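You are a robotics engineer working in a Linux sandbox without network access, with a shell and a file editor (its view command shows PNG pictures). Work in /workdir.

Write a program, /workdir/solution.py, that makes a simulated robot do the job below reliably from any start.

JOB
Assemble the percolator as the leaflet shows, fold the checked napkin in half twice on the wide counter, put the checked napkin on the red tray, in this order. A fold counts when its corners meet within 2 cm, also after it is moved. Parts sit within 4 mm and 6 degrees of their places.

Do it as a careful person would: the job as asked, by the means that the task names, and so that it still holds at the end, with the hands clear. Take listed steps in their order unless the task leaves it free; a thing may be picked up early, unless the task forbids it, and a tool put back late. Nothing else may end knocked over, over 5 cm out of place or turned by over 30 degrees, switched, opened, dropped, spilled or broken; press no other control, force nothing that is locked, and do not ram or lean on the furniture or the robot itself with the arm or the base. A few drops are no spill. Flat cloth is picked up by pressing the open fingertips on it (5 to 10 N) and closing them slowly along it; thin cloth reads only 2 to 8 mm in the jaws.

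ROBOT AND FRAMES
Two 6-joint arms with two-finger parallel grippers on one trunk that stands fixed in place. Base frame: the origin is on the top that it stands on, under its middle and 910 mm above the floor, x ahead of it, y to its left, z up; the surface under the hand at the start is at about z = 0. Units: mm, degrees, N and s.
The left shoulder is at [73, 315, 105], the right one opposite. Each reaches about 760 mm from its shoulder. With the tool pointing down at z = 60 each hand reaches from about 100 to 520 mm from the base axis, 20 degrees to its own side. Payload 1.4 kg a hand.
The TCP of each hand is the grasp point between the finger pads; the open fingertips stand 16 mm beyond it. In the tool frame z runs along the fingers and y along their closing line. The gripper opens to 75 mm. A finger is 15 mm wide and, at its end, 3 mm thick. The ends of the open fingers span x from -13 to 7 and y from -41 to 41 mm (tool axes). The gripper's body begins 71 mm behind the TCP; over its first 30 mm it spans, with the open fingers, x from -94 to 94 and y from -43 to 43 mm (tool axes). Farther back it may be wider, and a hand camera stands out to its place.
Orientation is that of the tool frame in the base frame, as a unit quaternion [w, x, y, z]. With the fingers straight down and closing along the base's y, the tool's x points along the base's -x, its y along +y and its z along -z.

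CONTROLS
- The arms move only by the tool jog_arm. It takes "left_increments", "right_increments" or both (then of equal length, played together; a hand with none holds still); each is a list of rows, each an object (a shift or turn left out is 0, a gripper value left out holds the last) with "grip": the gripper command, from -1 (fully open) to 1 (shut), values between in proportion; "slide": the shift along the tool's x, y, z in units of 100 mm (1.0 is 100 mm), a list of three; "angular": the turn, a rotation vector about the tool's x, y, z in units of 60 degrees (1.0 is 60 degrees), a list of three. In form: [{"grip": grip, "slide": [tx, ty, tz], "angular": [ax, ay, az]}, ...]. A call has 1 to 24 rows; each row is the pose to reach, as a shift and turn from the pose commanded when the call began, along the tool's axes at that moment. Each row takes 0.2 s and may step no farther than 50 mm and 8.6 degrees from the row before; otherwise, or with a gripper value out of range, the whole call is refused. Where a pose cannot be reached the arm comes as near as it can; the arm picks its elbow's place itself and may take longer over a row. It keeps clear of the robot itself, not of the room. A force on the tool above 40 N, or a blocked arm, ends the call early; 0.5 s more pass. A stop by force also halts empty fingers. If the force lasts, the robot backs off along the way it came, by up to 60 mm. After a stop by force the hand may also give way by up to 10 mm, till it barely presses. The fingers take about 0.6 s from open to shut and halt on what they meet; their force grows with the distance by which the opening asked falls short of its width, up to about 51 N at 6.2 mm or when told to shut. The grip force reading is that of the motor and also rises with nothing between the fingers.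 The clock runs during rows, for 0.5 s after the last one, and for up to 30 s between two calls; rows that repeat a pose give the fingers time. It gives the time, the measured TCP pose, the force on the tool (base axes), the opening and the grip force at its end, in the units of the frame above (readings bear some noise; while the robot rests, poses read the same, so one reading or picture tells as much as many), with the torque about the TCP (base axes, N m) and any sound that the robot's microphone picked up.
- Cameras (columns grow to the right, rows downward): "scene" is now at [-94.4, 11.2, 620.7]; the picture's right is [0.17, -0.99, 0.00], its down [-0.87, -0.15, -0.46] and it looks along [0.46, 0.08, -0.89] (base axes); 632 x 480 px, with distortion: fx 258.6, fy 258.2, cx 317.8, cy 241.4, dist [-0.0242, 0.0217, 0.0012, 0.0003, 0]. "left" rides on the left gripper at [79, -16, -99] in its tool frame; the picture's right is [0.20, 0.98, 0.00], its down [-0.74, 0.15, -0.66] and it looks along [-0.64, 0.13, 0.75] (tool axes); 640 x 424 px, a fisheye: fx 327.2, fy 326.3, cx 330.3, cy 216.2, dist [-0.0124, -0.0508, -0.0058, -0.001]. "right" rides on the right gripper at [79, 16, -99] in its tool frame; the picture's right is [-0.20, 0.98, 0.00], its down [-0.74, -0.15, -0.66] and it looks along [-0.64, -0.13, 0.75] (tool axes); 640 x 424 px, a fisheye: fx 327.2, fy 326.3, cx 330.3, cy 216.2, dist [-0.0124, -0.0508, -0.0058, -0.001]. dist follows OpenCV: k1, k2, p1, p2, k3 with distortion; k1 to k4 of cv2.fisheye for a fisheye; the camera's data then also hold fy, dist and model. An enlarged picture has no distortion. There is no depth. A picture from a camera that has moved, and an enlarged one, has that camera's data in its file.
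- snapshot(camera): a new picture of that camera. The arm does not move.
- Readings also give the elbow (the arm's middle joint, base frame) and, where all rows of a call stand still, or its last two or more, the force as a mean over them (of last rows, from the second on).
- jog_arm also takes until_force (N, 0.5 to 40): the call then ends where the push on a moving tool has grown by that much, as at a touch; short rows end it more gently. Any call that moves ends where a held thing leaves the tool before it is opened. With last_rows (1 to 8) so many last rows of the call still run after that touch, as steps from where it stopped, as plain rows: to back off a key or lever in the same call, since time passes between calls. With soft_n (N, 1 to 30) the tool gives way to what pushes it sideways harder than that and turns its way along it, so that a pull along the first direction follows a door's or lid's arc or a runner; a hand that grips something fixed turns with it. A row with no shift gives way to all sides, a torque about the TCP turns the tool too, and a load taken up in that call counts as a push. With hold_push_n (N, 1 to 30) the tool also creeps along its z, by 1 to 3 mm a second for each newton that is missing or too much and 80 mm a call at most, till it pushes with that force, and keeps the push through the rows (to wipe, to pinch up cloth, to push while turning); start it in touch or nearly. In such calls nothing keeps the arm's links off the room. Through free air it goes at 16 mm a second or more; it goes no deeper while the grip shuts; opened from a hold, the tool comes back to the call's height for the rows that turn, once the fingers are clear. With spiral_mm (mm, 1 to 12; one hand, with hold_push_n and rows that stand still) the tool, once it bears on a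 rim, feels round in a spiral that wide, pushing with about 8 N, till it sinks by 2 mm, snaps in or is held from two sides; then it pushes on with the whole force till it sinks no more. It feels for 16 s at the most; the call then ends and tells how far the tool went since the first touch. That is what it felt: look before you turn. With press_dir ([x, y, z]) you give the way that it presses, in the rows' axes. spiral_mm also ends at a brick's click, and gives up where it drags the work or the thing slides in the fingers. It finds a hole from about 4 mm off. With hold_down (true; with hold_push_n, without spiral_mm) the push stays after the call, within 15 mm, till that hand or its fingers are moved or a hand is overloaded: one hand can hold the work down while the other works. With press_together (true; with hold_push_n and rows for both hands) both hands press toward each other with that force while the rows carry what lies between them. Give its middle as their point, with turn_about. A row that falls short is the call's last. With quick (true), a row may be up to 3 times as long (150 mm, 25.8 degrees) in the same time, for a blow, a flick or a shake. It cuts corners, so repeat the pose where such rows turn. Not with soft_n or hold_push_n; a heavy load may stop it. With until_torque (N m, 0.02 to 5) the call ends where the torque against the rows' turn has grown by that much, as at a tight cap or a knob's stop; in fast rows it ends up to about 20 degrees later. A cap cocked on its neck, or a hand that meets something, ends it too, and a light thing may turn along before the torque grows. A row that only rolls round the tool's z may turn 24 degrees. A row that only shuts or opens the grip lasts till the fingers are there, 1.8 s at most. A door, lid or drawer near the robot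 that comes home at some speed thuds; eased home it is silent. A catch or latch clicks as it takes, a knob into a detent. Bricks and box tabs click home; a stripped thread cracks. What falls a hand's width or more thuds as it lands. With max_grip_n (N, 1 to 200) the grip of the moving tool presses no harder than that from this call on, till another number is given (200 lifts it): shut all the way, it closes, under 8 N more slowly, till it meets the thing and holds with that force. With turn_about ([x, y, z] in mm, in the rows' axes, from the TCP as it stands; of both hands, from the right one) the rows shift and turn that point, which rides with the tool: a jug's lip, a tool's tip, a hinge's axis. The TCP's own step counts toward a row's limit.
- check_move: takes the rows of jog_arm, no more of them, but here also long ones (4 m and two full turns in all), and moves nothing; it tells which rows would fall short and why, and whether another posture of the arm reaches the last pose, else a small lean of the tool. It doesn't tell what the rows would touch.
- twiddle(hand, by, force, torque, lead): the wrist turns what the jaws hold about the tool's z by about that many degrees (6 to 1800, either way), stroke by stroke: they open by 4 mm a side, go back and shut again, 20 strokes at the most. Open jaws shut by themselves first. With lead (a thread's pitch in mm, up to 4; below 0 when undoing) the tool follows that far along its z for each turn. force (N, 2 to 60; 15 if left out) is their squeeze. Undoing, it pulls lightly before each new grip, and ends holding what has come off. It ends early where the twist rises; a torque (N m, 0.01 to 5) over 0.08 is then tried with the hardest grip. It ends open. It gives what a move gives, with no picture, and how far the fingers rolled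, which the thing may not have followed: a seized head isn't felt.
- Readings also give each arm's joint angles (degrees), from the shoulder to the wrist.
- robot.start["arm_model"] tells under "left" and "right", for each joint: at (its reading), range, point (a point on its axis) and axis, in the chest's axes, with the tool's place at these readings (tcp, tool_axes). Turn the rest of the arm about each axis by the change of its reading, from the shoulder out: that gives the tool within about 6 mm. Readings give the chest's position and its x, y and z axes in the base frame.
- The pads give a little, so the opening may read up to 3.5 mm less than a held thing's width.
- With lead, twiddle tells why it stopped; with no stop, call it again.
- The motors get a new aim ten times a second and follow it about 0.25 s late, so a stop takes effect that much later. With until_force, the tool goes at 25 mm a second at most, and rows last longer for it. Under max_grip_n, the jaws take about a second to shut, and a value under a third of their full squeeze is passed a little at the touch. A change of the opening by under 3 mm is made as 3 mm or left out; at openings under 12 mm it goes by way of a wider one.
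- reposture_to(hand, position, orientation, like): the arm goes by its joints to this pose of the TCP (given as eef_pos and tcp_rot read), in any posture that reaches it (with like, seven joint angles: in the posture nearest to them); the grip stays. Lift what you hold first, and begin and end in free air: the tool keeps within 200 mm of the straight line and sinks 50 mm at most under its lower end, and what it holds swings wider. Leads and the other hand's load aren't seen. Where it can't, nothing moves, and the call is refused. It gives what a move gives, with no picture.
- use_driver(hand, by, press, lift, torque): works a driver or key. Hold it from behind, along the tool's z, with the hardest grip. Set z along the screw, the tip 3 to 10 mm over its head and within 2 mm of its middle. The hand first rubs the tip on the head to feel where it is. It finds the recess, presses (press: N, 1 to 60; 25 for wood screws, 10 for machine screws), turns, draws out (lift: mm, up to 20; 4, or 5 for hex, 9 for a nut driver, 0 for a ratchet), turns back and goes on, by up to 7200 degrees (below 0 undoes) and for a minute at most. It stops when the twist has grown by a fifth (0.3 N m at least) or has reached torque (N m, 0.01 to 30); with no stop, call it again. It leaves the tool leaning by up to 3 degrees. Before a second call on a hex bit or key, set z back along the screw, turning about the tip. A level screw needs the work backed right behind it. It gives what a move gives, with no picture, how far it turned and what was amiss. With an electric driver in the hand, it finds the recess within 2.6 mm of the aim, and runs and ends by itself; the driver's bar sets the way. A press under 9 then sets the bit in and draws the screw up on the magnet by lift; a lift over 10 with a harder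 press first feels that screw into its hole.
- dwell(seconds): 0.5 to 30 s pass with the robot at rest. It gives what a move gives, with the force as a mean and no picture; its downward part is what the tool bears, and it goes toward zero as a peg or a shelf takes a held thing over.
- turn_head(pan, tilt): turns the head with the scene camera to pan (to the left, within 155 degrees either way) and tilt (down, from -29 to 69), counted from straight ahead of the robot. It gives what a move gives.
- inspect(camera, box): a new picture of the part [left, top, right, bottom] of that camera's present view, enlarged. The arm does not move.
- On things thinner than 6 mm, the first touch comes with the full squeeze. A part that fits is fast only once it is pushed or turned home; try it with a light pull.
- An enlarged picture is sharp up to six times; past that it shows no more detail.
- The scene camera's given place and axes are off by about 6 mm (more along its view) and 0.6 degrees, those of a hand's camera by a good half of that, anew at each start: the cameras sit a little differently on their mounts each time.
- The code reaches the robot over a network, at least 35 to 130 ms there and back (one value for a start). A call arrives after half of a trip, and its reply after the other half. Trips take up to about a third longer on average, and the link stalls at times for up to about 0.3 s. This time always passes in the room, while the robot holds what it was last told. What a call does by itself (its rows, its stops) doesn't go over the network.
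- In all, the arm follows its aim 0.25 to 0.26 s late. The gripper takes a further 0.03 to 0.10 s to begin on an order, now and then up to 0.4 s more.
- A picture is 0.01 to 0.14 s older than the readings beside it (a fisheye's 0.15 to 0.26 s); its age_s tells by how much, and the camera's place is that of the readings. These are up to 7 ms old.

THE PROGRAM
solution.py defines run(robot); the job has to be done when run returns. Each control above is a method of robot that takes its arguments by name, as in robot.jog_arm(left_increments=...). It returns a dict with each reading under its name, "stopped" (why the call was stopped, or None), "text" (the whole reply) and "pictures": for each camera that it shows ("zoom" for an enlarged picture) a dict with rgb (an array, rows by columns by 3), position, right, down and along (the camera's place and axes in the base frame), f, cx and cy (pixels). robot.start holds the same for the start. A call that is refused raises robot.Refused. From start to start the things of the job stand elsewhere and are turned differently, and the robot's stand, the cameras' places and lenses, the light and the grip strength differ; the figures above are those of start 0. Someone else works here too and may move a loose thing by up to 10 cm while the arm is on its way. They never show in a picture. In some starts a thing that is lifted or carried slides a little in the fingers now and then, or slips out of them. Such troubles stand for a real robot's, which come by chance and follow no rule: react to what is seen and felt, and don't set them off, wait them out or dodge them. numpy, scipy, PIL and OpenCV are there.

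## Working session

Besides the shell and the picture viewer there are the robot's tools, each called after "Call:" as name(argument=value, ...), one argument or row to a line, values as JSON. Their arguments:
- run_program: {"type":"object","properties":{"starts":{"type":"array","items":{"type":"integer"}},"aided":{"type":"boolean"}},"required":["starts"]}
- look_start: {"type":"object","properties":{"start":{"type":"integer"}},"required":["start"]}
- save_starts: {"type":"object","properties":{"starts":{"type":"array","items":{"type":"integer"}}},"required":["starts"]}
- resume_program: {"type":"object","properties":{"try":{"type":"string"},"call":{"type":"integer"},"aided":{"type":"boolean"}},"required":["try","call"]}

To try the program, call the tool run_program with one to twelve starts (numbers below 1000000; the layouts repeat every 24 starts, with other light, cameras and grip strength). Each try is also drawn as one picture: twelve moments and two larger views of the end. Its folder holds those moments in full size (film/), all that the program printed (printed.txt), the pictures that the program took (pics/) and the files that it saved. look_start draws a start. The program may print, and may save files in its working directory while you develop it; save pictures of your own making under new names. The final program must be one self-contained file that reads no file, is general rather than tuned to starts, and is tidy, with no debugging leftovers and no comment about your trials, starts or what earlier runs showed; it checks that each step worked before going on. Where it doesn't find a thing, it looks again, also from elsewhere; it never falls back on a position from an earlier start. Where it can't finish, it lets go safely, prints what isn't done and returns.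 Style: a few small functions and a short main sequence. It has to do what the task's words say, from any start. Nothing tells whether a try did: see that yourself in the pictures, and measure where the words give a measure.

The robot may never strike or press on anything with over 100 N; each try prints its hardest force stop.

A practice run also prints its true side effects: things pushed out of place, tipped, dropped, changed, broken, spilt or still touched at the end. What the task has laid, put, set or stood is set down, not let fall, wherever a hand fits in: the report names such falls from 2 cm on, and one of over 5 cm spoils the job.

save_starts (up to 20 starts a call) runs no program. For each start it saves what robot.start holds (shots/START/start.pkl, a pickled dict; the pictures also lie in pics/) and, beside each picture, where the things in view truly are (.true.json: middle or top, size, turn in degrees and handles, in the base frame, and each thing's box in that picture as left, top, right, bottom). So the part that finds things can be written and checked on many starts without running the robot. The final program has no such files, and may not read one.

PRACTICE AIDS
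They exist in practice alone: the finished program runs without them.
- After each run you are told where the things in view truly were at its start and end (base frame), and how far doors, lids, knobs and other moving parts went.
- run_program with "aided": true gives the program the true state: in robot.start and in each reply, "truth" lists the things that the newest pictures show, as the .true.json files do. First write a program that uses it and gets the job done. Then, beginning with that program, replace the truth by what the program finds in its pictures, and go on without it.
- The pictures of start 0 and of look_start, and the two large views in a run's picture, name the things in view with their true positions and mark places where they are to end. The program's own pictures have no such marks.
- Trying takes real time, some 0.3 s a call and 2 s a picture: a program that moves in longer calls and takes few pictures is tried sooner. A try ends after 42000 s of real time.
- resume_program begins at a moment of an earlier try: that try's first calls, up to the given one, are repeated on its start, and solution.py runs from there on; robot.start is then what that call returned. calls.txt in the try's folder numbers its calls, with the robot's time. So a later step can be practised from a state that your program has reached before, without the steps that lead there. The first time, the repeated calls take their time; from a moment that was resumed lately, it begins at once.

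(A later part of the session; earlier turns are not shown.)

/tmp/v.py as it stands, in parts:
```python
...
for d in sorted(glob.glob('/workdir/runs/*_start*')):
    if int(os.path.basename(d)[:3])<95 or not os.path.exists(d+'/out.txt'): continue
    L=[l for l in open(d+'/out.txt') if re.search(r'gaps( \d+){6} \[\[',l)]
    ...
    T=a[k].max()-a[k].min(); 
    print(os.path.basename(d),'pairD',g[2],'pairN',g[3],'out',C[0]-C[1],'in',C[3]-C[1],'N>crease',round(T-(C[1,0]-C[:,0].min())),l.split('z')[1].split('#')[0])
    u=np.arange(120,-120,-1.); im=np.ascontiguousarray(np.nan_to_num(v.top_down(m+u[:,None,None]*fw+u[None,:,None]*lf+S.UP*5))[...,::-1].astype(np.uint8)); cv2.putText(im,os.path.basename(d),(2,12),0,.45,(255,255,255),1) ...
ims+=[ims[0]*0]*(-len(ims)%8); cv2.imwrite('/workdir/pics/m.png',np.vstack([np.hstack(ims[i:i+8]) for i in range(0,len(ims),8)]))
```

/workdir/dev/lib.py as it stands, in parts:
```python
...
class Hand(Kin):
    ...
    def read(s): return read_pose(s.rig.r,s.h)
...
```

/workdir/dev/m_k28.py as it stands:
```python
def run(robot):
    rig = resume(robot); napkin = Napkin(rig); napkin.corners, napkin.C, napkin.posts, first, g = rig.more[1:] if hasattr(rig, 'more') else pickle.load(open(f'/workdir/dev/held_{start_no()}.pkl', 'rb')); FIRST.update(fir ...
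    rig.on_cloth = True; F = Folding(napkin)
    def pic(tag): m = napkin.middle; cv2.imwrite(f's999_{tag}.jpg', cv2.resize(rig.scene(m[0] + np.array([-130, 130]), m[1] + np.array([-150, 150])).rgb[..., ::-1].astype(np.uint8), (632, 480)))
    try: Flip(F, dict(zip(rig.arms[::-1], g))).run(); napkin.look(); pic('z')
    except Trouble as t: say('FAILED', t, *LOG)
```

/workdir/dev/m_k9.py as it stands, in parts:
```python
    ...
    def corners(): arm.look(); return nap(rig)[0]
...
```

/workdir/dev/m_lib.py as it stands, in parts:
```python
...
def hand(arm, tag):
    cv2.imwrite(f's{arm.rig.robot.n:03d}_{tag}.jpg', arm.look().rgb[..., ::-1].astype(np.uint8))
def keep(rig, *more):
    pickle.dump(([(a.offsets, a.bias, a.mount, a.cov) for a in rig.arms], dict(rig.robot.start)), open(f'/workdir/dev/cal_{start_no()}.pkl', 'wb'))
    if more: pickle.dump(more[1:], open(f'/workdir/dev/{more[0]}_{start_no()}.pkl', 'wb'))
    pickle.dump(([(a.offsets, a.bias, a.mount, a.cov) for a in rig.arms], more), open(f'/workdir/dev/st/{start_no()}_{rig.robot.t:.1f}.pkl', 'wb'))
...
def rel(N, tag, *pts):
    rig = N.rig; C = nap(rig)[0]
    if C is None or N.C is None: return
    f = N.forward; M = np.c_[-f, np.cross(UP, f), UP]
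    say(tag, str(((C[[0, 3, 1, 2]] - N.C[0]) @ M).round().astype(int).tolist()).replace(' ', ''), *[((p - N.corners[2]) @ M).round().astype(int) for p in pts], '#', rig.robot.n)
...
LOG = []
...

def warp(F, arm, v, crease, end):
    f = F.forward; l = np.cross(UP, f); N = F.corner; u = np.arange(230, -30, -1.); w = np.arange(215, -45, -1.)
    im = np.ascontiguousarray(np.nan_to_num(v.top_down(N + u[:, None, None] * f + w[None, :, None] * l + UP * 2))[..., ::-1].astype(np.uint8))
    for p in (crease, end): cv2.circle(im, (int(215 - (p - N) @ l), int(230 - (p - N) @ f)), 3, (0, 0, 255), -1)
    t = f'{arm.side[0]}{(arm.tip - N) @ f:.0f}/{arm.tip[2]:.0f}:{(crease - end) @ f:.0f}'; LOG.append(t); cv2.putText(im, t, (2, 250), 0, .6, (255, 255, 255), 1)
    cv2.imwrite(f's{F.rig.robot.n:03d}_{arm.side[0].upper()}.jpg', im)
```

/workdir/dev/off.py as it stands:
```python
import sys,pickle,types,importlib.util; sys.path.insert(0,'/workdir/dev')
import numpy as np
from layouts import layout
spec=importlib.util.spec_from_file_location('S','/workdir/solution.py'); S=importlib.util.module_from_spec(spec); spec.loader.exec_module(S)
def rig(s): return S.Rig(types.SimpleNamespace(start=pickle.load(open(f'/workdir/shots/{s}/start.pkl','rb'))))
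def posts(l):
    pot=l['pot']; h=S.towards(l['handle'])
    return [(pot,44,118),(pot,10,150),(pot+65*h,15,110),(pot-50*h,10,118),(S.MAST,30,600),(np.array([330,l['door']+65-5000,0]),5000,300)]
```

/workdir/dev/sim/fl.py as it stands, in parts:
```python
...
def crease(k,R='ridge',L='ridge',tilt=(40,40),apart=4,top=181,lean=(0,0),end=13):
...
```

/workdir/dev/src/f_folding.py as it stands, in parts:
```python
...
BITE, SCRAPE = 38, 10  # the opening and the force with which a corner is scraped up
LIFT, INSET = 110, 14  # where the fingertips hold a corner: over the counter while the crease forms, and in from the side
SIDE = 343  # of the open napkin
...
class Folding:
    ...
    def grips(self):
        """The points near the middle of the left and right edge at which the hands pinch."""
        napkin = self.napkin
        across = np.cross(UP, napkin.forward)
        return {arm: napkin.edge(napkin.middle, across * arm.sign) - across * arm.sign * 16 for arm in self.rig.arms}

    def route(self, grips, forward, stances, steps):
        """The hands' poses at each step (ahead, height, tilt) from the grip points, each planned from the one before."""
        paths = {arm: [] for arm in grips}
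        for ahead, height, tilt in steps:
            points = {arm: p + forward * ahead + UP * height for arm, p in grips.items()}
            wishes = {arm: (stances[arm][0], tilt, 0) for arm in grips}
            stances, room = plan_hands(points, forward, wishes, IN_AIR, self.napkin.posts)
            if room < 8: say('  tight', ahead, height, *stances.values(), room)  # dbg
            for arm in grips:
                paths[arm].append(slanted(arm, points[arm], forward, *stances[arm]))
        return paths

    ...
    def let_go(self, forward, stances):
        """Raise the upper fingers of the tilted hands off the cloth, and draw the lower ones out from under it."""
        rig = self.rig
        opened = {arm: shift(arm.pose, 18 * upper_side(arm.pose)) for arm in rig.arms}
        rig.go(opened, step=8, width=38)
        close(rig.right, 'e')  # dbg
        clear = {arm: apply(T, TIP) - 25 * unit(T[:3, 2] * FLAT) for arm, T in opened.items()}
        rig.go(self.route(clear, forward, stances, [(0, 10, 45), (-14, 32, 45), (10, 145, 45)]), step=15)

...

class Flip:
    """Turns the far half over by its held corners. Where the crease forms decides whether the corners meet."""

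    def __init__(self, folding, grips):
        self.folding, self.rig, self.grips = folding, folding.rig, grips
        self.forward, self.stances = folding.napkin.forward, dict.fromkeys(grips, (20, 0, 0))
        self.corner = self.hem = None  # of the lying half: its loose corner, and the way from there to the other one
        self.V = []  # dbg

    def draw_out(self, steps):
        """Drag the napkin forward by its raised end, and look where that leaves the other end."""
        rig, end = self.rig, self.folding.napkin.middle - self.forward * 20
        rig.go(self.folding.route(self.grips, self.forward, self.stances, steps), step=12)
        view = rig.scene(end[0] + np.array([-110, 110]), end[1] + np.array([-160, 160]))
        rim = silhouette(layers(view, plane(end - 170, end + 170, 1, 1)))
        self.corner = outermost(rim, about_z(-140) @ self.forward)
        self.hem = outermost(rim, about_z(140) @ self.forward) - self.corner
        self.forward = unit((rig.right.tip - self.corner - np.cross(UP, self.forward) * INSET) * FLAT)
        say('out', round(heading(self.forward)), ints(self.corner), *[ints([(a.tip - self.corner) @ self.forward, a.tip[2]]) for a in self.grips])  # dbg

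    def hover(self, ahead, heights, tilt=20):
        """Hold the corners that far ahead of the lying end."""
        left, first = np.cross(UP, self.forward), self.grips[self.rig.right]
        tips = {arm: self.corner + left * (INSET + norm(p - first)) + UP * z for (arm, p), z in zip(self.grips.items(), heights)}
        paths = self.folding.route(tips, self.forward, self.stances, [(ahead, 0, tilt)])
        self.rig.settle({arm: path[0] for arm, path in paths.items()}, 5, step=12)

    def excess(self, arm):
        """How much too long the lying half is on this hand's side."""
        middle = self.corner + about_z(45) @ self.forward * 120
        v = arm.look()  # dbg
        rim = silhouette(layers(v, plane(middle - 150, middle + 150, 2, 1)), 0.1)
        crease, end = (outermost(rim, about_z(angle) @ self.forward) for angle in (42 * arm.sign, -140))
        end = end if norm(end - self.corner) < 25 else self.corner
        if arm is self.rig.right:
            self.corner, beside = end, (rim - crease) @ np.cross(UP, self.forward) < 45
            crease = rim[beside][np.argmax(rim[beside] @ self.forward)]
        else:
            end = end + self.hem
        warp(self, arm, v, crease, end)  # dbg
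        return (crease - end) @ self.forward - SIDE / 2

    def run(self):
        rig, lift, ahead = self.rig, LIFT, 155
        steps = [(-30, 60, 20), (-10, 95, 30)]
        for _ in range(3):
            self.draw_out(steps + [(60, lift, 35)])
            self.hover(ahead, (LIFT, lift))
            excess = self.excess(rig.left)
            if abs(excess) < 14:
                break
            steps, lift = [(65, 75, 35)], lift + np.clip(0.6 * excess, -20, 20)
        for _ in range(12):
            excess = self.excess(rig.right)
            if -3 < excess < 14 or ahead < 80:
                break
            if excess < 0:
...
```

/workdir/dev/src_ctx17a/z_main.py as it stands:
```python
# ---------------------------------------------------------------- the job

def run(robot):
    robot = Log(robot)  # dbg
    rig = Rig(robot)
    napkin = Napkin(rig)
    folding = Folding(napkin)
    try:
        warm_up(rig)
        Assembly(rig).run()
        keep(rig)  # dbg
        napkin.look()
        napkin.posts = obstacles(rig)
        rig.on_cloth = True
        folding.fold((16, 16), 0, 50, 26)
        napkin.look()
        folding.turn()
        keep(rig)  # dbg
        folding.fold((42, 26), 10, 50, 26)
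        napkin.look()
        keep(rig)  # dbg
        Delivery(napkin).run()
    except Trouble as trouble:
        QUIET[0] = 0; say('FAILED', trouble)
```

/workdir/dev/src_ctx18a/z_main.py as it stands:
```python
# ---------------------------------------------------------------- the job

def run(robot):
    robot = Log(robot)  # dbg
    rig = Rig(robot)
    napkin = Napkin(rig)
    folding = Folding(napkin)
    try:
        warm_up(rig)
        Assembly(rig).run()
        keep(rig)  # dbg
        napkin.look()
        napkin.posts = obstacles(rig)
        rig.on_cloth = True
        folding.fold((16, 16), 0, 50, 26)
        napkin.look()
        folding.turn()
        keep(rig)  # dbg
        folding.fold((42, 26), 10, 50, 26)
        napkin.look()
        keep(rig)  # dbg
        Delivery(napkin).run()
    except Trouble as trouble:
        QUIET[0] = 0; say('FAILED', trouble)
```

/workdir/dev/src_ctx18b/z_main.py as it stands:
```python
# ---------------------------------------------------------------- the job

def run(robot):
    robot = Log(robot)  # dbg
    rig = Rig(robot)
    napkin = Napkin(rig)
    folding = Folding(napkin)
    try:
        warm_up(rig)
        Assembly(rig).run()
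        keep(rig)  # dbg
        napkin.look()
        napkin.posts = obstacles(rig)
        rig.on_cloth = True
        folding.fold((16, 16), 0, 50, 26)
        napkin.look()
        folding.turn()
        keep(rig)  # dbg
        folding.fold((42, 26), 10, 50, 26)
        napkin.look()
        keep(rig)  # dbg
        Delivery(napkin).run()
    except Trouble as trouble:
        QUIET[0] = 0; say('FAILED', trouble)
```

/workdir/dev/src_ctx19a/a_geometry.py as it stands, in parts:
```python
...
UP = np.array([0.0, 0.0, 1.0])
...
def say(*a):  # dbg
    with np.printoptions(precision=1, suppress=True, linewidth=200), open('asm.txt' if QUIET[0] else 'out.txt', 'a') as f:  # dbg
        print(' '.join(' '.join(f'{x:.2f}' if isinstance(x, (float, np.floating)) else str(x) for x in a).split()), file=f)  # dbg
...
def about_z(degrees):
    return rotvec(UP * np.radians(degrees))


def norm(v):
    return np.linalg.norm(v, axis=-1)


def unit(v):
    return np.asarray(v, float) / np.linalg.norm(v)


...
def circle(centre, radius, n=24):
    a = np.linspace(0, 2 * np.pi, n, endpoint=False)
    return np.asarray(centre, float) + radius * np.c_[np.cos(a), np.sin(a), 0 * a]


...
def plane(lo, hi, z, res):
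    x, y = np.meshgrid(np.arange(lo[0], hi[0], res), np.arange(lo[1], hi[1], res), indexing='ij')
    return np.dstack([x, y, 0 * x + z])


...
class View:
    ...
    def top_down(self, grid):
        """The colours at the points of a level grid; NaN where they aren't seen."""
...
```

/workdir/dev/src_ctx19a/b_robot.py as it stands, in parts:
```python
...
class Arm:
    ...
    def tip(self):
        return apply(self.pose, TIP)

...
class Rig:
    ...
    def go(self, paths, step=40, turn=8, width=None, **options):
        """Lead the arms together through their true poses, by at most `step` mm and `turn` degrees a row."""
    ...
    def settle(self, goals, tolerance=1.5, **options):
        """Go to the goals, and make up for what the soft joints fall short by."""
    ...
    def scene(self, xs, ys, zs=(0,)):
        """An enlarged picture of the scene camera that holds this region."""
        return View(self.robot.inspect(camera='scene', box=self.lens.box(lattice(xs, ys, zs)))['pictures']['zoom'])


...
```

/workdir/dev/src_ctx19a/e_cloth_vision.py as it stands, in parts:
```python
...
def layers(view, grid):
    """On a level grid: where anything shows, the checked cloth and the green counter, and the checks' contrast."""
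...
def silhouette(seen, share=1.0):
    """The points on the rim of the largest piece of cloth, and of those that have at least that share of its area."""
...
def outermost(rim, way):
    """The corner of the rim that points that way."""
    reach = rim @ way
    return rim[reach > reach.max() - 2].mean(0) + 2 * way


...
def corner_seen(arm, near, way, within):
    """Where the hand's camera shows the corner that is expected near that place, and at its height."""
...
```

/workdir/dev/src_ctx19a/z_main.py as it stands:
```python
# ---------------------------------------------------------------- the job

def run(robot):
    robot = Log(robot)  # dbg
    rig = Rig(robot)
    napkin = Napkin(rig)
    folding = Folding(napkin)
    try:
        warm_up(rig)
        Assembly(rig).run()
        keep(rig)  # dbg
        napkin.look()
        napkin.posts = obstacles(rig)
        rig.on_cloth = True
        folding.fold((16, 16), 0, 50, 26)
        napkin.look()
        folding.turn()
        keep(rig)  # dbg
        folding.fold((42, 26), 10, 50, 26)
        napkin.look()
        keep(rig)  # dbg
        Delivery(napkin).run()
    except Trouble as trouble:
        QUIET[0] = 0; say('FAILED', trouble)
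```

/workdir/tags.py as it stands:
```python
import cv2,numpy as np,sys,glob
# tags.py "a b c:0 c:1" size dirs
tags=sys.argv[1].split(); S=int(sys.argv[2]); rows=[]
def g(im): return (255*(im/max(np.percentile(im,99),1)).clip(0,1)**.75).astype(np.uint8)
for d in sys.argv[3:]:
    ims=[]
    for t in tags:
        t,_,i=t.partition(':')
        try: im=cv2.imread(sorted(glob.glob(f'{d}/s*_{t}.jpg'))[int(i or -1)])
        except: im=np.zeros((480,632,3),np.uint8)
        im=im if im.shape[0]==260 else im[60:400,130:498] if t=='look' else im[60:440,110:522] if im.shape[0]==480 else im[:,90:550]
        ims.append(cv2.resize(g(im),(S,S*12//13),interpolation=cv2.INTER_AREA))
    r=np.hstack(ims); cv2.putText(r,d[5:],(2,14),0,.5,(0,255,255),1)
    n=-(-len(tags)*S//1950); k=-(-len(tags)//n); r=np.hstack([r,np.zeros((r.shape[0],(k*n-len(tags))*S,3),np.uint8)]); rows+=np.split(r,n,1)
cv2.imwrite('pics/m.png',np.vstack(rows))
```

```bash
cd /workdir && grep -n "^LAID\|^ARC\|^BITE\|^AT_CORNER" runs/100_start101/solution.py runs/103_start1/solution.py; awk '/def second_fold/,/^# ------/' runs/103_start1/solution.py | grep -v '# dbg' | head -95; cat dev/build.py; grep -n "class Log" -A32 solution.py
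```

```text
runs/100_start101/solution.py:1012:AT_CORNER = {'left': (25, -9, 40), 'right': (0, -9, -35)}
runs/100_start101/solution.py:1013:BITE = 38  # the opening with which a corner is scraped up
runs/100_start101/solution.py:1014:LAID = (18, 13), (20, 14)
runs/103_start1/solution.py:1012:AT_CORNER = {'left': (25, -7.5, 40), 'right': (0, -9, -35)}
runs/103_start1/solution.py:1013:BITE = 38  # the opening with which a corner is scraped up
runs/103_start1/solution.py:1014:LAID = {'left': (15, 11), 'right': (16, 10)}  # how far the fingertips stop short of the lying corner, and inside it
    def second_fold(self):
        """Turn the doubled napkin lengthwise, take its far corners, draw it out a little, and lay them on the near ones."""
        rig, napkin, arms = self.rig, self.napkin, self.rig.arms[::-1]
        hands = {arm: [slanted(arm, [160, arm.sign * 75, 0], towards(0), *AT_CORNER[arm.side])] for arm in arms}
        napkin.arrange((175, 88), hands, lattice((280, 295, 310), range(-260, -110, 10), (0, 8, 16, 24)),
                       lambda place: norm((place - self.landing() - [20, 25, 0]) * [0.3, 0.05, 0.4]))
        grips = {arm: Corner(napkin, arm, corner).take() for arm, corner in zip(arms, napkin.corners[2:])}
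        forward, stances = napkin.forward, dict.fromkeys(arms, (30, 0, 0))
        rig.go(self.route(grips, forward, stances, [(0, 60, 20), (25, 105, 30), (60, 150, 40)]), step=12)
        end = napkin.middle - forward * 20
        rim = silhouette(layers(rig.scene(end[0] + np.array([-110, 110]), end[1] + np.array([-160, 160])), plane(end - 170, end + 170, 1, 1)))
        ways = {arm: unit(np.cross(UP, forward) * arm.sign - 1.5 * forward) for arm in arms}
        lying = {arm: outermost(rim, ways[arm]) for arm in arms}
        for steps, trust in (([(100, 140, 30), (50, 103, 30)], 30), ([(22, 67, 40)], 8), ([(5, 34, 40), (0, 15, 40)], 0)):
            across = unit(lying[rig.left] - lying[rig.right])
            forward = np.cross(across, UP)
            ends = {arm: lying[arm] + LAID[arm.side] @ np.array([forward, -across * arm.sign]) + UP * 8 * (arm is rig.left and not trust) for arm in arms}
            paths = self.route(ends, forward, stances, steps)
            rig.go(paths, step=12)
            for arm in arms * (trust > 0):
                with suppress(Trouble):
                    lying[arm] = corner_seen(arm, lying[arm], ways[arm], trust)
        rig.settle({arm: path[-1] for arm, path in paths.items()}, 2.5)
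        self.let_go(forward, stances)


class Corner:
    """A far corner of the doubled napkin, and the hand that takes it."""

    def __init__(self, napkin, arm, place):
        self.rig, self.napkin, self.arm, self.place = napkin.rig, napkin, arm, place
        self.lean, self.tilt, self.swing = AT_CORNER[arm.side]
        self.out = about_z(self.swing) @ napkin.forward

    def pose(self, distance, z):
        """The hand's pose at the height z, with the open outer finger that far beyond the corner."""
        p = self.place + self.out * (distance - BITE / 2)
        return self.arm.raised(slanted(self.arm, p, self.napkin.forward, self.lean, self.tilt, self.swing), z)

    def approach(self):
        """Set the outer finger on the counter just beyond the corner, and the inner one on the cloth."""
        rig, arm = self.rig, self.arm
        rig.go({arm: self.pose(15, 45)}, width=BITE)
        self.place = corner_seen(arm, self.place, self.out, 40)
        rig.settle({arm: self.pose(15, 18)}, 3, step=15)
        rig.touch(arm, 0, 4, 8)
        self.place = corner_seen(arm, self.place, self.out, 40)
        rig.go({arm: shift(arm.pose, UP * 25)}, step=10)
        rig.settle({arm: self.pose(5, 8)}, step=10)
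        rig.push(arm, PRESS + 1, 6, hold_down=True)

    def drag(self, distances, widths):
        arm = self.arm
        rows = [jog_row(inv(arm.pose) @ shift(arm.pose, -self.out * d), width) for d, width in zip(distances, widths)]
        self.rig.jog({arm: rows}, hold_push_n=PRESS + 1, press_dir=downward(arm), hold_down=True)

    def scrape(self):
        """Sweep the corner into the jaws. The soft wrist, bent by the drag, keeps the outer finger under both layers."""
        arm, start = self.arm, self.arm.tip
        for _ in range(7):
            if (start - arm.tip) @ self.out < 3:
                self.drag((3, 6, 9), [None] * 3)
        self.drag(np.arange(1, 7) * 1.5, BITE - np.arange(1, 7) * 4)
        self.rig.jaws(arm, 0, 0)

    def is_held(self):
        """Lift the corner and look whether a layer has stayed behind."""
        rig, arm = self.rig, self.arm
        rig.go({arm: shift(arm.pose, UP * 35 + self.out * 20)}, step=10)
        rig.go({arm: self.pose(-35, 50)}, step=10)
        rim = silhouette(layers(arm.look(), plane(self.place - 90, self.place + 90, 1, 1)))
        cleared = (self.place - outermost(rim, self.out)) @ self.out
        return arm.width > 1 and cleared > (28 if arm is rig.left else 33)

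    def take(self):
        """Get hold of the corner with all its layers, lean the hand out of the other's way, and tell where it is."""
        rig, arm = self.rig, self.arm
        rig.go({arm: arm.swing(self.pose(15, 220))}, width=BITE)
        rig.go({arm: self.pose(15, 120)})
        calibrate(arm, self.napkin.seen, 2)
        for _ in range(4):
            self.approach()
            self.scrape()
            if self.is_held():
                self.lean, self.tilt, self.swing = 30, 0, self.swing / 2
                rig.go({arm: self.pose(-9, 20)}, step=10)
                return self.place - self.out * 28
            rig.go({arm: self.pose(-11, 8)}, step=8)
            rig.go({arm: self.pose(15, 45)}, step=8, width=BITE)
            self.tilt += 1
        raise Trouble('the fingers do not catch the corner')


# ---------------------------------------------------------------- the way to the tray
import sys,glob,re
final='--final' in sys.argv; extra=[a for a in sys.argv[1:] if a.endswith('.py')]
files=sorted(glob.glob('/workdir/dev/src/[a-y]_*.py'))+([] if final else ['/workdir/dev/m_lib.py'])+(extra or ['/workdir/dev/src/z_main.py'])
s=''.join(open(f).read() for f in files)
if final: s=''.join(l for l in s.splitlines(True) if not l.rstrip().endswith('# dbg'))
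open('/workdir/solution.py','w').write(s); compile(s,'solution.py','exec'); print(len(s.splitlines()),'lines')

import dis,builtins,types
g={}; exec(compile(s,'solution.py','exec'),g)
def walk(c):
    for i in dis.get_instructions(c):
        if i.opname=='LOAD_GLOBAL' and i.argval not in g and not hasattr(builtins,i.argval): print('UNDEFINED',i.argval,c.co_name); globals()['bad']=1
    for k in c.co_consts:
        if isinstance(k,types.CodeType): walk(k)
bad=0; walk(compile(s,'solution.py','exec')); sys.exit(bad)
876:class Log:  # dbg
877-    def __init__(s, robot): s.r, s.start, s.Refused, s.truth, s.n, s.t = robot, robot.start, robot.Refused, robot.start.get('truth', []), 0, 0  # dbg
878-    def __getattr__(s, n):  # dbg
879-        def g(**kw):  # dbg
880-            r = getattr(s.r, n)(**kw); s.n += 1; s.t = r.get('t', s.t)  # dbg
881-            if r.get('pictures'): s.truth = TRUTH[0] = r.get('truth', [])  # dbg
882-            return r  # dbg
883-        return g  # dbg
884-# ---------------------------------------------------------------- seeing the napkin
885-
886-Layers = namedtuple('Layers', 'grid shown cloth counter checks')
887-
888-
889-def disk(radius):
890-    return cv2.getStructuringElement(cv2.MORPH_ELLIPSE, (2 * round(radius) + 1,) * 2)
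891-
892-
893-def layers(view, grid):
894-    """On a level grid: where anything shows, the checked cloth and the green counter, and the checks' contrast."""
895-    res = grid[1, 0, 0] - grid[0, 0, 0]
896-    image = view.top_down(grid)
897-    seen = np.isfinite(image).all(-1)
898-    r, g, b = np.moveaxis(np.nan_to_num(image) + 4, -1, 0)
899-    counter, yellow = (r < 0.7 * g) & (b < 1.1 * g) & seen, (g - b) / (g + b)
900-    dots = (yellow > 0.2) & (r > 0.9 * g) & (r < 1.7 * g) & (g > 50) & seen
901-    level = blur(g * dots, 20 / res) / (blur(dots, 20 / res) + 1e-6)
902-    cloth = (cv2.dilate(dots.astype(np.uint8), disk(12 / res)) > 0) & ~counter & (g > 0.7 * level) & seen
903-    share = blur(cloth, 12 / res) + 1e-6
904-    checks = (yellow - blur(yellow * cloth, 12 / res) / share) * cloth
905-    return Layers(grid, seen, cloth, counter, checks / np.sqrt(blur(checks ** 2, 12 / res) / share + 1e-3))
906-
907-
908-COUNTER = plane((60, -540), (660, 100), 1, 2)
```

```bash
cd /workdir && cp -r dev/src dev/src_ctx20a
python3 - <<'E'
import re
s=open('dev/src/f_folding.py').read()
a=s.index('class Flip:'); b=s.index('class Corner:')
new='''class Flip:
    """Turns the far half over by its held corners. Where the crease forms decides whether the corners meet."""

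    def __init__(self, folding, grips):
        self.folding, self.rig, self.grips = folding, folding.rig, grips
        self.forward, self.stances = folding.napkin.forward, dict.fromkeys(grips, (30, 0, 0))
        self.corner = folding.napkin.corners[1] + self.forward * 130  # the loose corner of the lying half

    def measure(self):
        """Find the lying half's loose corner, and tell how far the cloth reaches from it along that side."""
        left = np.cross(UP, self.forward)
        middle = self.corner + (self.forward + left) * SIDE / 4
        view = self.rig.scene(middle[0] + np.array([-150, 130]), middle[1] + np.array([-150, 150]))
        rim = silhouette(layers(view, plane(middle - 180, middle + 180, 1, 1)), 0.1)
        self.corner = outermost(rim, about_z(-145) @ self.forward)
        along, aside = np.array([self.forward, left]) @ (rim - self.corner).T
        warp(self, view, along, aside)  # dbg
        return along[aside < 50].max()

    def lead(self, steps):
        """Take the held corners through the steps (ahead of the lying corner, height, tilt)."""
        left, first = np.cross(UP, self.forward), self.grips[self.rig.right]
        ends = {arm: self.corner + left * (INSET + norm(p - first)) + UP * 4 * (1 + arm.sign) for arm, p in self.grips.items()}
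        paths = self.folding.route(ends, self.forward, self.stances, steps)
        self.rig.go(paths, step=12)
        self.rig.settle({arm: path[-1] for arm, path in paths.items()}, 3, step=12)

    def run(self):
        rig, slack, rise = self.rig, 0, [(-10, 60, 20), (15, 100, 30)]
        for attempt in range(4):
            rig.go(self.folding.route(self.grips, self.forward, self.stances, rise + [(58 + 8 * attempt, LIFT - slack, 40)]), step=12)
            self.measure()
            self.lead([(160, LIFT - slack, 30)])
            self.measure()
            self.lead([(112 + slack / 2, 100 - slack, 30), (75 + slack, 65 - slack / 2, 40)])
            with suppress(Trouble):
                self.corner = corner_seen(rig.right, self.corner, about_z(-145) @ self.forward, 25)
            self.lead([(42 + slack, 34, 40), (22 + slack, 15, (20, 40))])
            excess = self.measure() - 176
            if abs(excess) < 9 + 3 * attempt:
                break
            self.lead([(80 + slack, 60, 30)])
            slack, rise = np.clip(slack - 0.7 * excess, -20, 35), [(-40, 90, 30), (30, 80, 35)]
        self.lead([(22 + slack, 15, 40)])
        hand(rig.right, 'd'); hand(rig.left, 'd'); say('lay', *LOG); rel(self.folding.napkin, 'down', rig.right.tip); keep(rig, 'down', self.forward)  # dbg
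        self.folding.let_go(self.forward, self.stances)


'''
s=s[:a]+new+s[b:]
s=s.replace("LIFT, INSET = 110, 14","LIFT, INSET = 130, 11")
s=s.replace("""        for ahead, height, tilt in steps:
            points = {arm: p + forward * ahead + UP * height for arm, p in grips.items()}
            wishes = {arm: (stances[arm][0], tilt, 0) for arm in grips}""","""        for ahead, height, tilts in steps:
            points = {arm: p + forward * ahead + UP * height for arm, p in grips.items()}
            wishes = {arm: (stances[arm][0], tilt, 0) for arm, tilt in zip(grips, np.broadcast_to(tilts, 2))}""")
s=s.replace("[(0, 10, 45), (-14, 32, 45), (10, 145, 45)]","[(0, 10, 45), (-10, 30, 45), (20, 145, 45)]")
open('dev/src/f_folding.py','w').write(s)
s=open('dev/m_lib.py').read()
s=s[:s.index('def warp(')]+'''def warp(F, v, along, aside):
    f = F.forward; l = np.cross(UP, f); N = F.corner; u = np.arange(230, -30, -1.); w = np.arange(215, -45, -1.); arm = F.rig.right
    im = np.ascontiguousarray(np.nan_to_num(v.top_down(N + u[:, None, None] * f + w[None, :, None] * l + UP * 2))[..., ::-1].astype(np.uint8))
    r, lf = along[aside < 50].max(), max(along[(aside > 110) & (aside < 160)], default=0)
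    for p in (N, N + f * r + l * 25, N + f * lf + l * 135): cv2.circle(im, (int(215 - (p - N) @ l), int(230 - (p - N) @ f)), 3, (0, 0, 255), -1)
    t = f'{N[0]:.0f}:{(arm.tip - N) @ f:.0f}/{arm.tip[2]:.0f}' + f'={r:.0f},{lf:.0f}' * int(arm.tip[2] < 40); LOG.append(t); cv2.putText(im, t, (2, 250), 0, .55, (255, 255, 255), 1)
    cv2.imwrite(f's{F.rig.robot.n:03d}_{"R" if arm.tip[2] < 40 else "L"}.jpg', im)
'''
open('dev/m_lib.py','w').write(s)
E
grep -n "^import\|^from" dev/src/a_geometry.py; python3 dev/build.py dev/m_k28.py
```

```text
2:import os, pickle  # dbg
3:import re
4:from collections import namedtuple
5:from contextlib import suppress
7:import cv2
8:import numpy as np
9:from scipy.ndimage import grey_erosion, uniform_filter1d
10:from scipy.spatial.transform import Rotation
1646 lines
```

Call:
resume_program(
  try="136_start7",
  call=211,
  aided=true,
)

```text
start 7: the program ran to its end; ended at 297 s after 26 calls; force stops 0; side effects: none; picture: runs/141_start7/film.png
truly, at the start (base frame, mm): percolator middle [326.0, 106.0, 58.0], turned -173.0 degrees; pump stem middle [414.0, 278.0, 56.0], turned -81.0 degrees; coil spring middle [348.0, 333.0, 12.0], turned -81.0 degrees; coffee strainer middle [400.0, 404.0, 22.0], turned -81.0 degrees; spreader disc middle [270.0, 384.0, 10.0], turned -81.0 degrees; percolator lid middle [297.0, 262.0, 24.0], turned -81.0 degrees; checked napkin middle [375.0, -177.0, 0.0], its own corners [[173.0, -30.0, 1.0], [229.0, -368.0, 1.0], [568.0, -318.0, 1.0], [511.0, 20.0, 1.0]], 100% lying open; wide counter top [400.0, 70.0, 0.0], turned -90.0 degrees; red tray top [345.0, 328.0, 4.0], turned -81.0 degrees; red tray middle [345.0, 328.0, 6.0], turned -81.0 degrees; microwave door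 middle [481.0, -493.0, 144.0], turned to 0.0 degrees (shut 0.0, open 100.0); microwave time dial middle [236.0, -468.0, 149.0], turned to 0.0 degrees (shut 0.0, open 330.0); microwave stop button middle [258.0, -477.0, 47.0], slid to -0.0 (shut 0.0, open 2.0); percolator leaflet middle [659.0, 262.0, 133.0], turned -88.0 degrees; microwave start button middle [214.0, -477.0, 47.0], slid to -0.0 (shut 0.0, open 2.0); microwave turntable middle [472.0, -663.0, 49.0], turned to 0.0 degrees (shut 0.0, open 90.0)
truly, at the end (base frame, mm): percolator middle [326.0, 106.0, 58.0], turned -173.0 degrees; pump stem middle [414.0, 278.0, 56.0], turned -81.0 degrees; coil spring middle [348.0, 333.0, 12.0], turned -81.0 degrees; coffee strainer middle [400.0, 404.0, 22.0], turned -81.0 degrees; spreader disc middle [270.0, 384.0, 10.0], turned -81.0 degrees; percolator lid middle [297.0, 262.0, 24.0], turned -81.0 degrees; checked napkin middle [327.0, -141.0, 5.0], its own corners [[241.0, -199.0, 4.0], [250.0, -222.0, 1.0], [244.0, -221.0, 2.0], [231.0, -190.0, 1.0]], 26% lying open; wide counter top [400.0, 70.0, 0.0], turned -90.0 degrees; red tray top [345.0, 328.0, 4.0], turned -81.0 degrees; microwave time dial middle [236.0, -468.0, 149.0], turned to 0.0 degrees (shut 0.0, open 330.0); microwave door middle [481.0, -493.0, 144.0], turned to -0.0 degrees (shut 0.0, open 100.0); microwave stop button middle [258.0, -477.0, 47.0], slid to -0.0 (shut 0.0, open 2.0); microwave start button middle [214.0, -477.0, 47.0], slid to -0.0 (shut 0.0, open 2.0); red tray middle [345.0, 328.0, 6.0], turned -81.0 degrees; glass dish middle [425.0, -678.0, 296.0], turned 180.0 degrees
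truly, parts that move: microwave door turns from 0 (shut) to 100 (open) degrees: 0 at the start, 0 to 0 on the way, -0 at the end; microwave time dial turns from 0 (shut) to 330 (open) degrees: 0 at the start, 0 to 0 on the way, 0 at the end; microwave stop button slides from 0 (shut) to 2 (open) mm: -0 at the start, -0 to -0 on the way, -0 at the end; microwave start button slides from 0 (shut) to 2 (open) mm: -0 at the start, -0 to -0 on the way, -0 at the end; microwave turntable turns from 0 (shut) to 90 (open) degrees: 0 at the start, 0 to 0 on the way, 0 at the end; toaster cancel button slides from 0 (shut) to 2 (open) mm: -0 at the start, -0 to -0 on the way, -0 at the end; toaster browning dial turns from 0 (shut) to 250 (open) degrees: 100 at the start, 100 to 100 on the way, 100 at the end
```

```bash
cd /workdir && cat runs/141*/out.txt; python3 tags.py "L:0 L:1 R:0 R:-1 d:0 e z" 270 runs/141*
```

```text
lay 277:229/133 277:158/130 276:22/16=170,150
down [[178,-9,24],[186,-21,32],[186,-17,0],[193,-18,1]] [170 -5 17] # 20
look [ 350. -134.] -6 [167. 166.] gaps 25 22 14 6 37 34 [[-1,9],[10,-13],[4,-13],[-12,17]] z 23 # 25
```

View /workdir/pics/m.png

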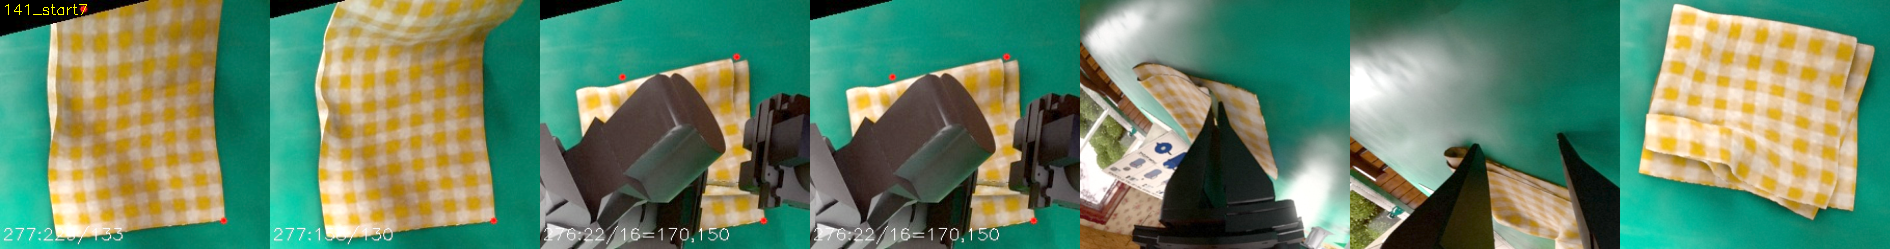

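```bash
cd /workdir && tail -12 runs/141*/calls.txt | cut -c1-150; ls runs/141*/film runs/141*/*.jpg; python3 - <<'E'
import cv2,glob,numpy as np
fs=sorted(glob.glob('runs/141*/film/*.png')); print(cv2.imread(fs[0]).shape)
ims=[cv2.resize(cv2.imread(f),(480,360)) for f in fs[4:12:2]]
d=[cv2.resize(cv2.imread(f),(640,424)) for f in sorted(glob.glob('runs/141*/s*_[de].jpg'))]
cv2.imwrite('pics/m.png',np.vstack([np.hstack(ims),np.hstack(d)]))
E
```

```text
226 283.3 s inspect
227 285.1 s jog_arm
228 285.9 s jog_arm
229 286.6 s jog_arm
230 286.7 s snapshot
231 286.7 s snapshot
232 287.9 s jog_arm
233 287.9 s inspect
234 293.4 s jog_arm
235 296.4 s jog_arm
236 296.4 s inspect
237 296.5 s inspect
runs/141_start7/s002_L.jpg
runs/141_start7/s007_L.jpg
runs/141_start7/s015_R.jpg
runs/141_start7/s018_d.jpg
runs/141_start7/s019_d.jpg
runs/141_start7/s022_e.jpg
runs/141_start7/s025_look.jpg
runs/141_start7/s999_z.jpg

runs/141_start7/film:
00_260s.png
01_260s.png
02_277s.png
03_277s.png
04_277s.png
05_277s.png
06_293s.png
07_293s.png
08_293s.png
09_293s.png
10_297s.png
11_297s.png
(400, 640, 3)
```

View /workdir/pics/m.png

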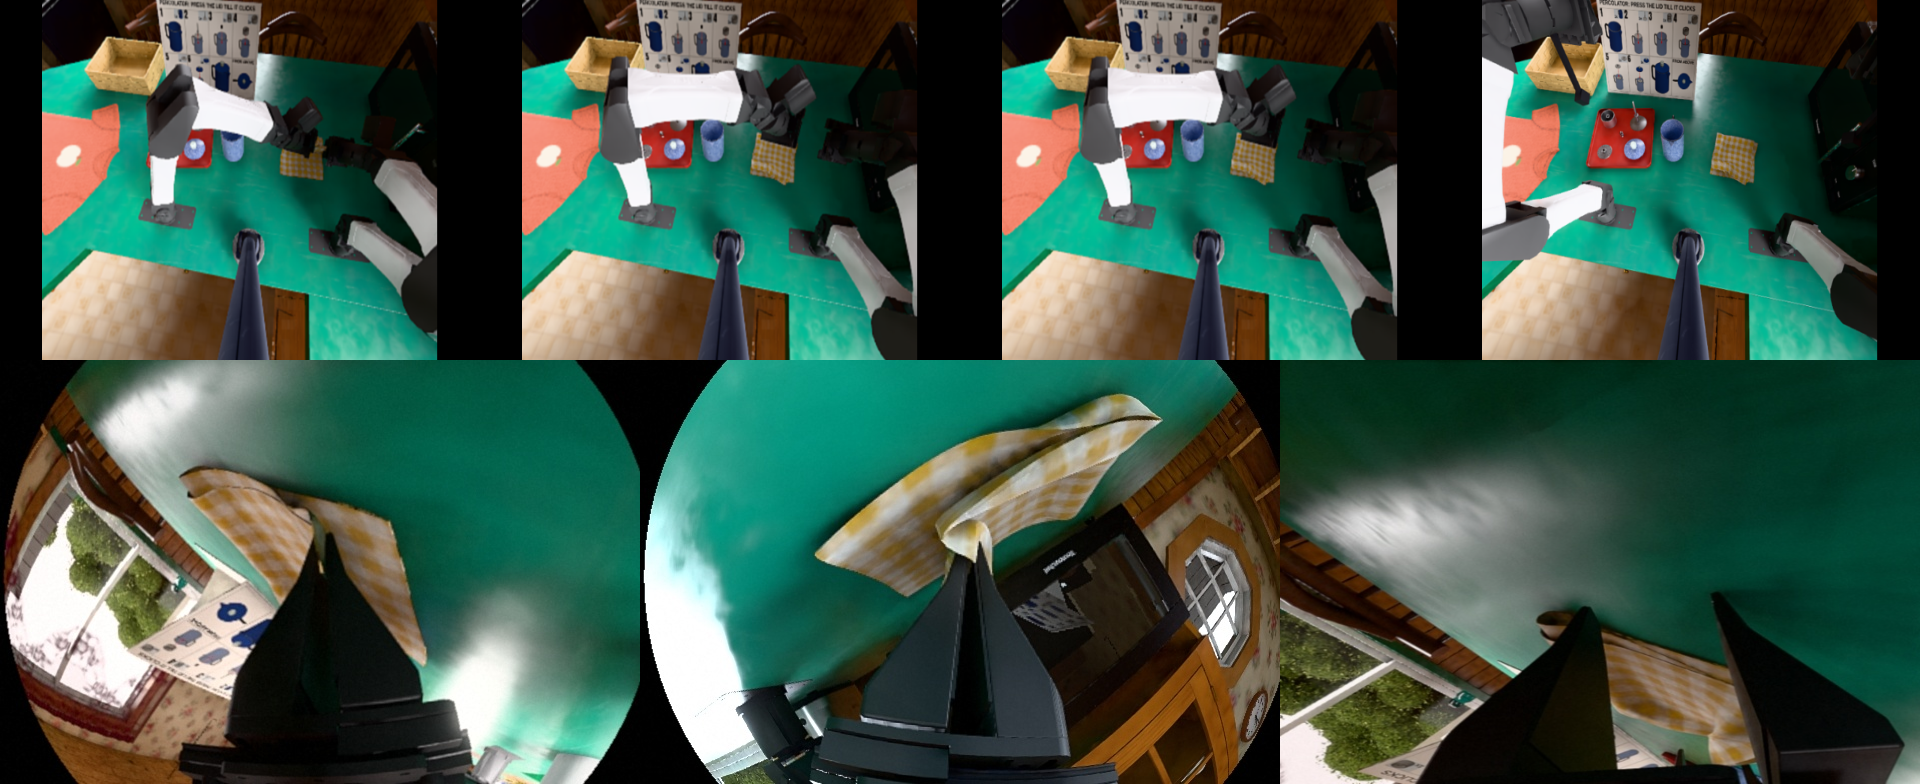

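```bash
cd /workdir && for d in 136_start7 138_start7 139_start7 140_start7 103_start7; do echo $d; grep "^out\|^down\|^look" runs/$d/out.txt | tail -3| cut -c1-120; done; sed -n '1,400p' runs/141_start7/printed.txt | head -5
```

```text
136_start7
down [[176,-1,50],[181,-15,56],[180,-7,0],[187,-7,1]] [173 6 13] # 108
look [ 353. -158.] -7 [185. 166.] gaps 58 65 106 7 63 58 [[55,1],[-1,-15],[-8,-14],[-47,28]] z 48 # 114
138_start7
out 4 [286,-249,0] [228,130] [238,136]
down [[130,-6,23],[136,-18,31],[175,-23,0],[181,-25,1]] [123 0 16] # 26
look [ 346. -117.] 3 [176. 163.] gaps 38 40 21 7 49 48 [[11,15],[1,-21],[-6,-21],[-6,27]] z 33 # 31
139_start7
out 3 [270,-246,0] [247,115] [257,115]
down [[183,-6,26],[190,-19,34],[191,-19,0],[198,-19,1]] [177 -1 18] # 17
look [ 326. -157.] -3 [181. 165.] gaps 47 41 13 7 59 54 [[-17,9],[26,-11],[19,-12],[-28,14]] z 41 # 22
140_start7
out 3 [271,-248,0] [245,100] [254,100]
down [[195,-12,26],[202,-25,35],[191,-26,0],[198,-29,1]] [188 -7 19] # 22
look [ 305. -128.] 6 [170. 166.] gaps 58 55 16 7 70 66 [[-10,24],[22,-25],[15,-25],[-26,26]] z 44 # 27
103_start7
look [177. 69.] 29 [141. 164.] gaps 31 28 13 7 34 34 [[-3,14],[2,-16],[-5,-14],[7,16]] z 35 # 376
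look [151. 118.] -34 [161. 137.] gaps 31 27 13 7 35 33 [[-14,-3],[16,1],[13,-5],[-16,8]] z 35 # 412
look [359. 323.] 38 [157. 161.] gaps 20 24 27 7 45 49 [[5,1],[-10,-11],[-17,-8],[22,18]] z 57 # 433
```

```bash
cd /workdir && python3 - <<'E'
s=open('/tmp/v.py').read()
a=s.index("    print(os.path.basename(d),'pairD'"); b=s.index("    u=np.arange")
s=s[:a]+'''    nr,nl,fr,fl=(S.outermost(rim,S.about_z(x)@fw) for x in (-135,135,-40,40)); e=S.unit(fr-nr)
    print(os.path.basename(d),'out',C[0]-C[1],'in',C[3]-C[1],'len',round(T-(C[1,0]-C[:,0].min())),'corner-len',round((fr-m)@fw-a[k].max()),'slant',round((fl-fr)@e),'hem',round((nl-nr)@e))
'''
s=s.replace("if int(os.path.basename(d)[:3])<95","if int(os.path.basename(d)[:3]) not in (95,98,100,103,105,122,138,139,141)")
open('/tmp/v2.py','w').write(s)
E
timeout 500 python3 /tmp/v2.py
```

```text
095_start99 out [18  3] in [12  7] len 179 corner-len -3 slant -4 hem -5
098_start113 out [-16   5] in [-15   3] len 166 corner-len -4 slant -7 hem -6
100_start101 out [ 4 -7] in [-3  4] len 177 corner-len -4 slant -3 hem -8
100_start113 out [-22  10] in [-26  13] len 159 corner-len -4 slant -7 hem -2
100_start90 out [13  4] in [15  6] len 176 corner-len -4 slant -6 hem -13
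103_start1 out [-16  -2] in [-14   1] len 166 corner-len -7 slant -12 hem -9
103_start113 out [-13   7] in [-21   6] len 165 corner-len -6 slant -13 hem -7
103_start14 out [-14  12] in [-17  16] len 161 corner-len -3 slant -15 hem -19
103_start2 out [-34   9] in [-46   0] len 150 corner-len -3 slant -23 hem -4
103_start23 out [ 15 -40] in [  1 -12] len 164 corner-len -4 slant 20 hem 28
103_start7 out [-4 32] in [ 6 35] len 151 corner-len -4 slant -1 hem -14
105_start2 out [ 5 32] in [ 3 36] len 179 corner-len -3 slant -2 hem -12
122_start113 out [2 1] in [-6 18] len 164 corner-len -2 slant 4 hem -9
138_start7 out [10 36] in [-7 48] len 177 corner-len -7 slant -8 hem -12
139_start7 out [-43  20] in [-54  25] len 144 corner-len -3 slant -31 hem -2
141_start7 out [-11  22] in [-22  30] len 164 corner-len -7 slant 3 hem -9
```

```bash
cd /workdir
python3 - <<'E'
import re
s=open('dev/src/f_folding.py').read()
a=s.index('class Flip:'); b=s.index('class Corner:')
new='''class Flip:
    """Turns the far half over by its held corners. Where the crease forms decides whether the corners meet."""

    def __init__(self, folding, grips):
        self.folding, self.rig, self.grips = folding, folding.rig, grips
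        self.forward, self.stances = folding.napkin.forward, dict.fromkeys(grips, (30, 0, 0))
        self.corner = folding.napkin.corners[1] + self.forward * 130  # the loose corner of the lying half
        self.span = norm(np.subtract(*grips.values())) - 4
        self.slack = np.array([0.0, 12.0])  # by how much the right and the left hand keep inside the usual arc

    def excess(self):
        """Find the lying half's loose corner, and tell how much too long that half is on the right and on the left."""
        left = np.cross(UP, self.forward)
        middle = self.corner + (self.forward + left) * SIDE / 4
        view = self.rig.scene(middle[0] + np.array([-150, 130]), middle[1] + np.array([-150, 150]))
        rim = silhouette(layers(view, plane(middle - 180, middle + 180, 1, 1)), 0.03)
        self.corner, *crease = (outermost(rim, about_z(angle) @ self.forward) for angle in (-145, -40, 40))
        side = crease[0] - self.corner
        warp(self, view, crease, (crease - self.corner) @ unit(side) - [171, 166])  # dbg
        return (crease - self.corner) @ unit(side) - [171, 166]

    def lead(self, steps):
        """Take the held corners through the steps (ahead of the lying corner, height, tilt)."""
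        left, paths = np.cross(UP, self.forward), {arm: [] for arm in self.grips}
        for step in steps:
            inward = unit(self.forward * (SIDE / 2 - step[0]) - UP * (step[1] - 15))
            ends = self.corner + left * INSET + [0 * UP, left * self.span + UP * 8] + np.outer(self.slack, inward)
            for arm, path in self.folding.route(dict(zip(paths, ends)), self.forward, self.stances, [step]).items():
                paths[arm] += path
        self.rig.go(paths, step=12)
        self.rig.settle({arm: path[-1] for arm, path in paths.items()}, 3, step=12)

    def turn_over(self, rise, drawn):
        """Drag the napkin forward by its raised end, bring that end down over the other, and tell the excess."""
        lowered = {arm: p - UP * slack for (arm, p), slack in zip(self.grips.items(), self.slack)}
        self.rig.go(self.folding.route(lowered, self.forward, self.stances, rise + [(drawn, LIFT, 40)]), step=12)
        self.excess()
        self.lead([(160, LIFT, 30)])
        self.excess()
        self.lead([(112, 100, 30), (75, 65, 40)])
        with suppress(Trouble):
            self.corner = corner_seen(self.rig.right, self.corner, about_z(-145) @ self.forward, 25)
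        self.lead([(42, 34, 40), (22, 15, (20, 40))])
        return self.excess()

    def run(self):
        rig, rise = self.rig, [(-10, 60, 20), (15, 100, 30)]
        for attempt in range(4):
            excess = self.turn_over(rise, 58 + 8 * attempt)
            if attempt == 3 or max(abs(excess[0]), abs(excess[1] - excess[0]) / 1.8) < 8 + 2 * attempt:
                break
            self.lead([(75, 65, 30), (160, LIFT - 10, 30)])
            self.slack, rise = np.clip(self.slack - 0.7 * excess, -20, 38), [(0, 110, 30)]
        self.span -= 12
        self.lead([(22, 15, 40)])
        hand(rig.right, 'd'); hand(rig.left, 'd'); say('lay', *LOG); rel(self.folding.napkin, 'down', rig.right.tip); keep(rig, 'down', self.forward)  # dbg
        self.folding.let_go(self.forward, self.stances)


'''
s=s[:a]+new+s[b:]
open('dev/src/f_folding.py','w').write(s)
s=open('dev/m_lib.py').read()
s=s[:s.index('def warp(')]+'''def warp(F, v, crease, ex):
    f = F.forward; l = np.cross(UP, f); N = F.corner; u = np.arange(230, -30, -1.); w = np.arange(215, -45, -1.); arm = F.rig.right
    im = np.ascontiguousarray(np.nan_to_num(v.top_down(N + u[:, None, None] * f + w[None, :, None] * l + UP * 2))[..., ::-1].astype(np.uint8))
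    for p in (N, *crease): cv2.circle(im, (int(215 - (p - N) @ l), int(230 - (p - N) @ f)), 3, (0, 0, 255), -1)
    t = f'{N[0]:.0f}:{(arm.tip - N) @ f:.0f}' + (f'={ex[0]:.0f},{ex[1]:.0f}' if arm.tip[2] < 40 else f'/{arm.tip[2]:.0f}'); cv2.putText(im, t, (2, 250), 0, .55, (255, 255, 255), 1)
    if not 140 < (arm.tip - N) @ f < 175: LOG.append(t)
    cv2.imwrite(f's{F.rig.robot.n:03d}_{"R" if arm.tip[2] < 40 else "L"}.jpg', im)
'''
open('dev/m_lib.py','w').write(s)
E
python3 dev/build.py dev/m_k28.py
```

```text
1657 lines
```

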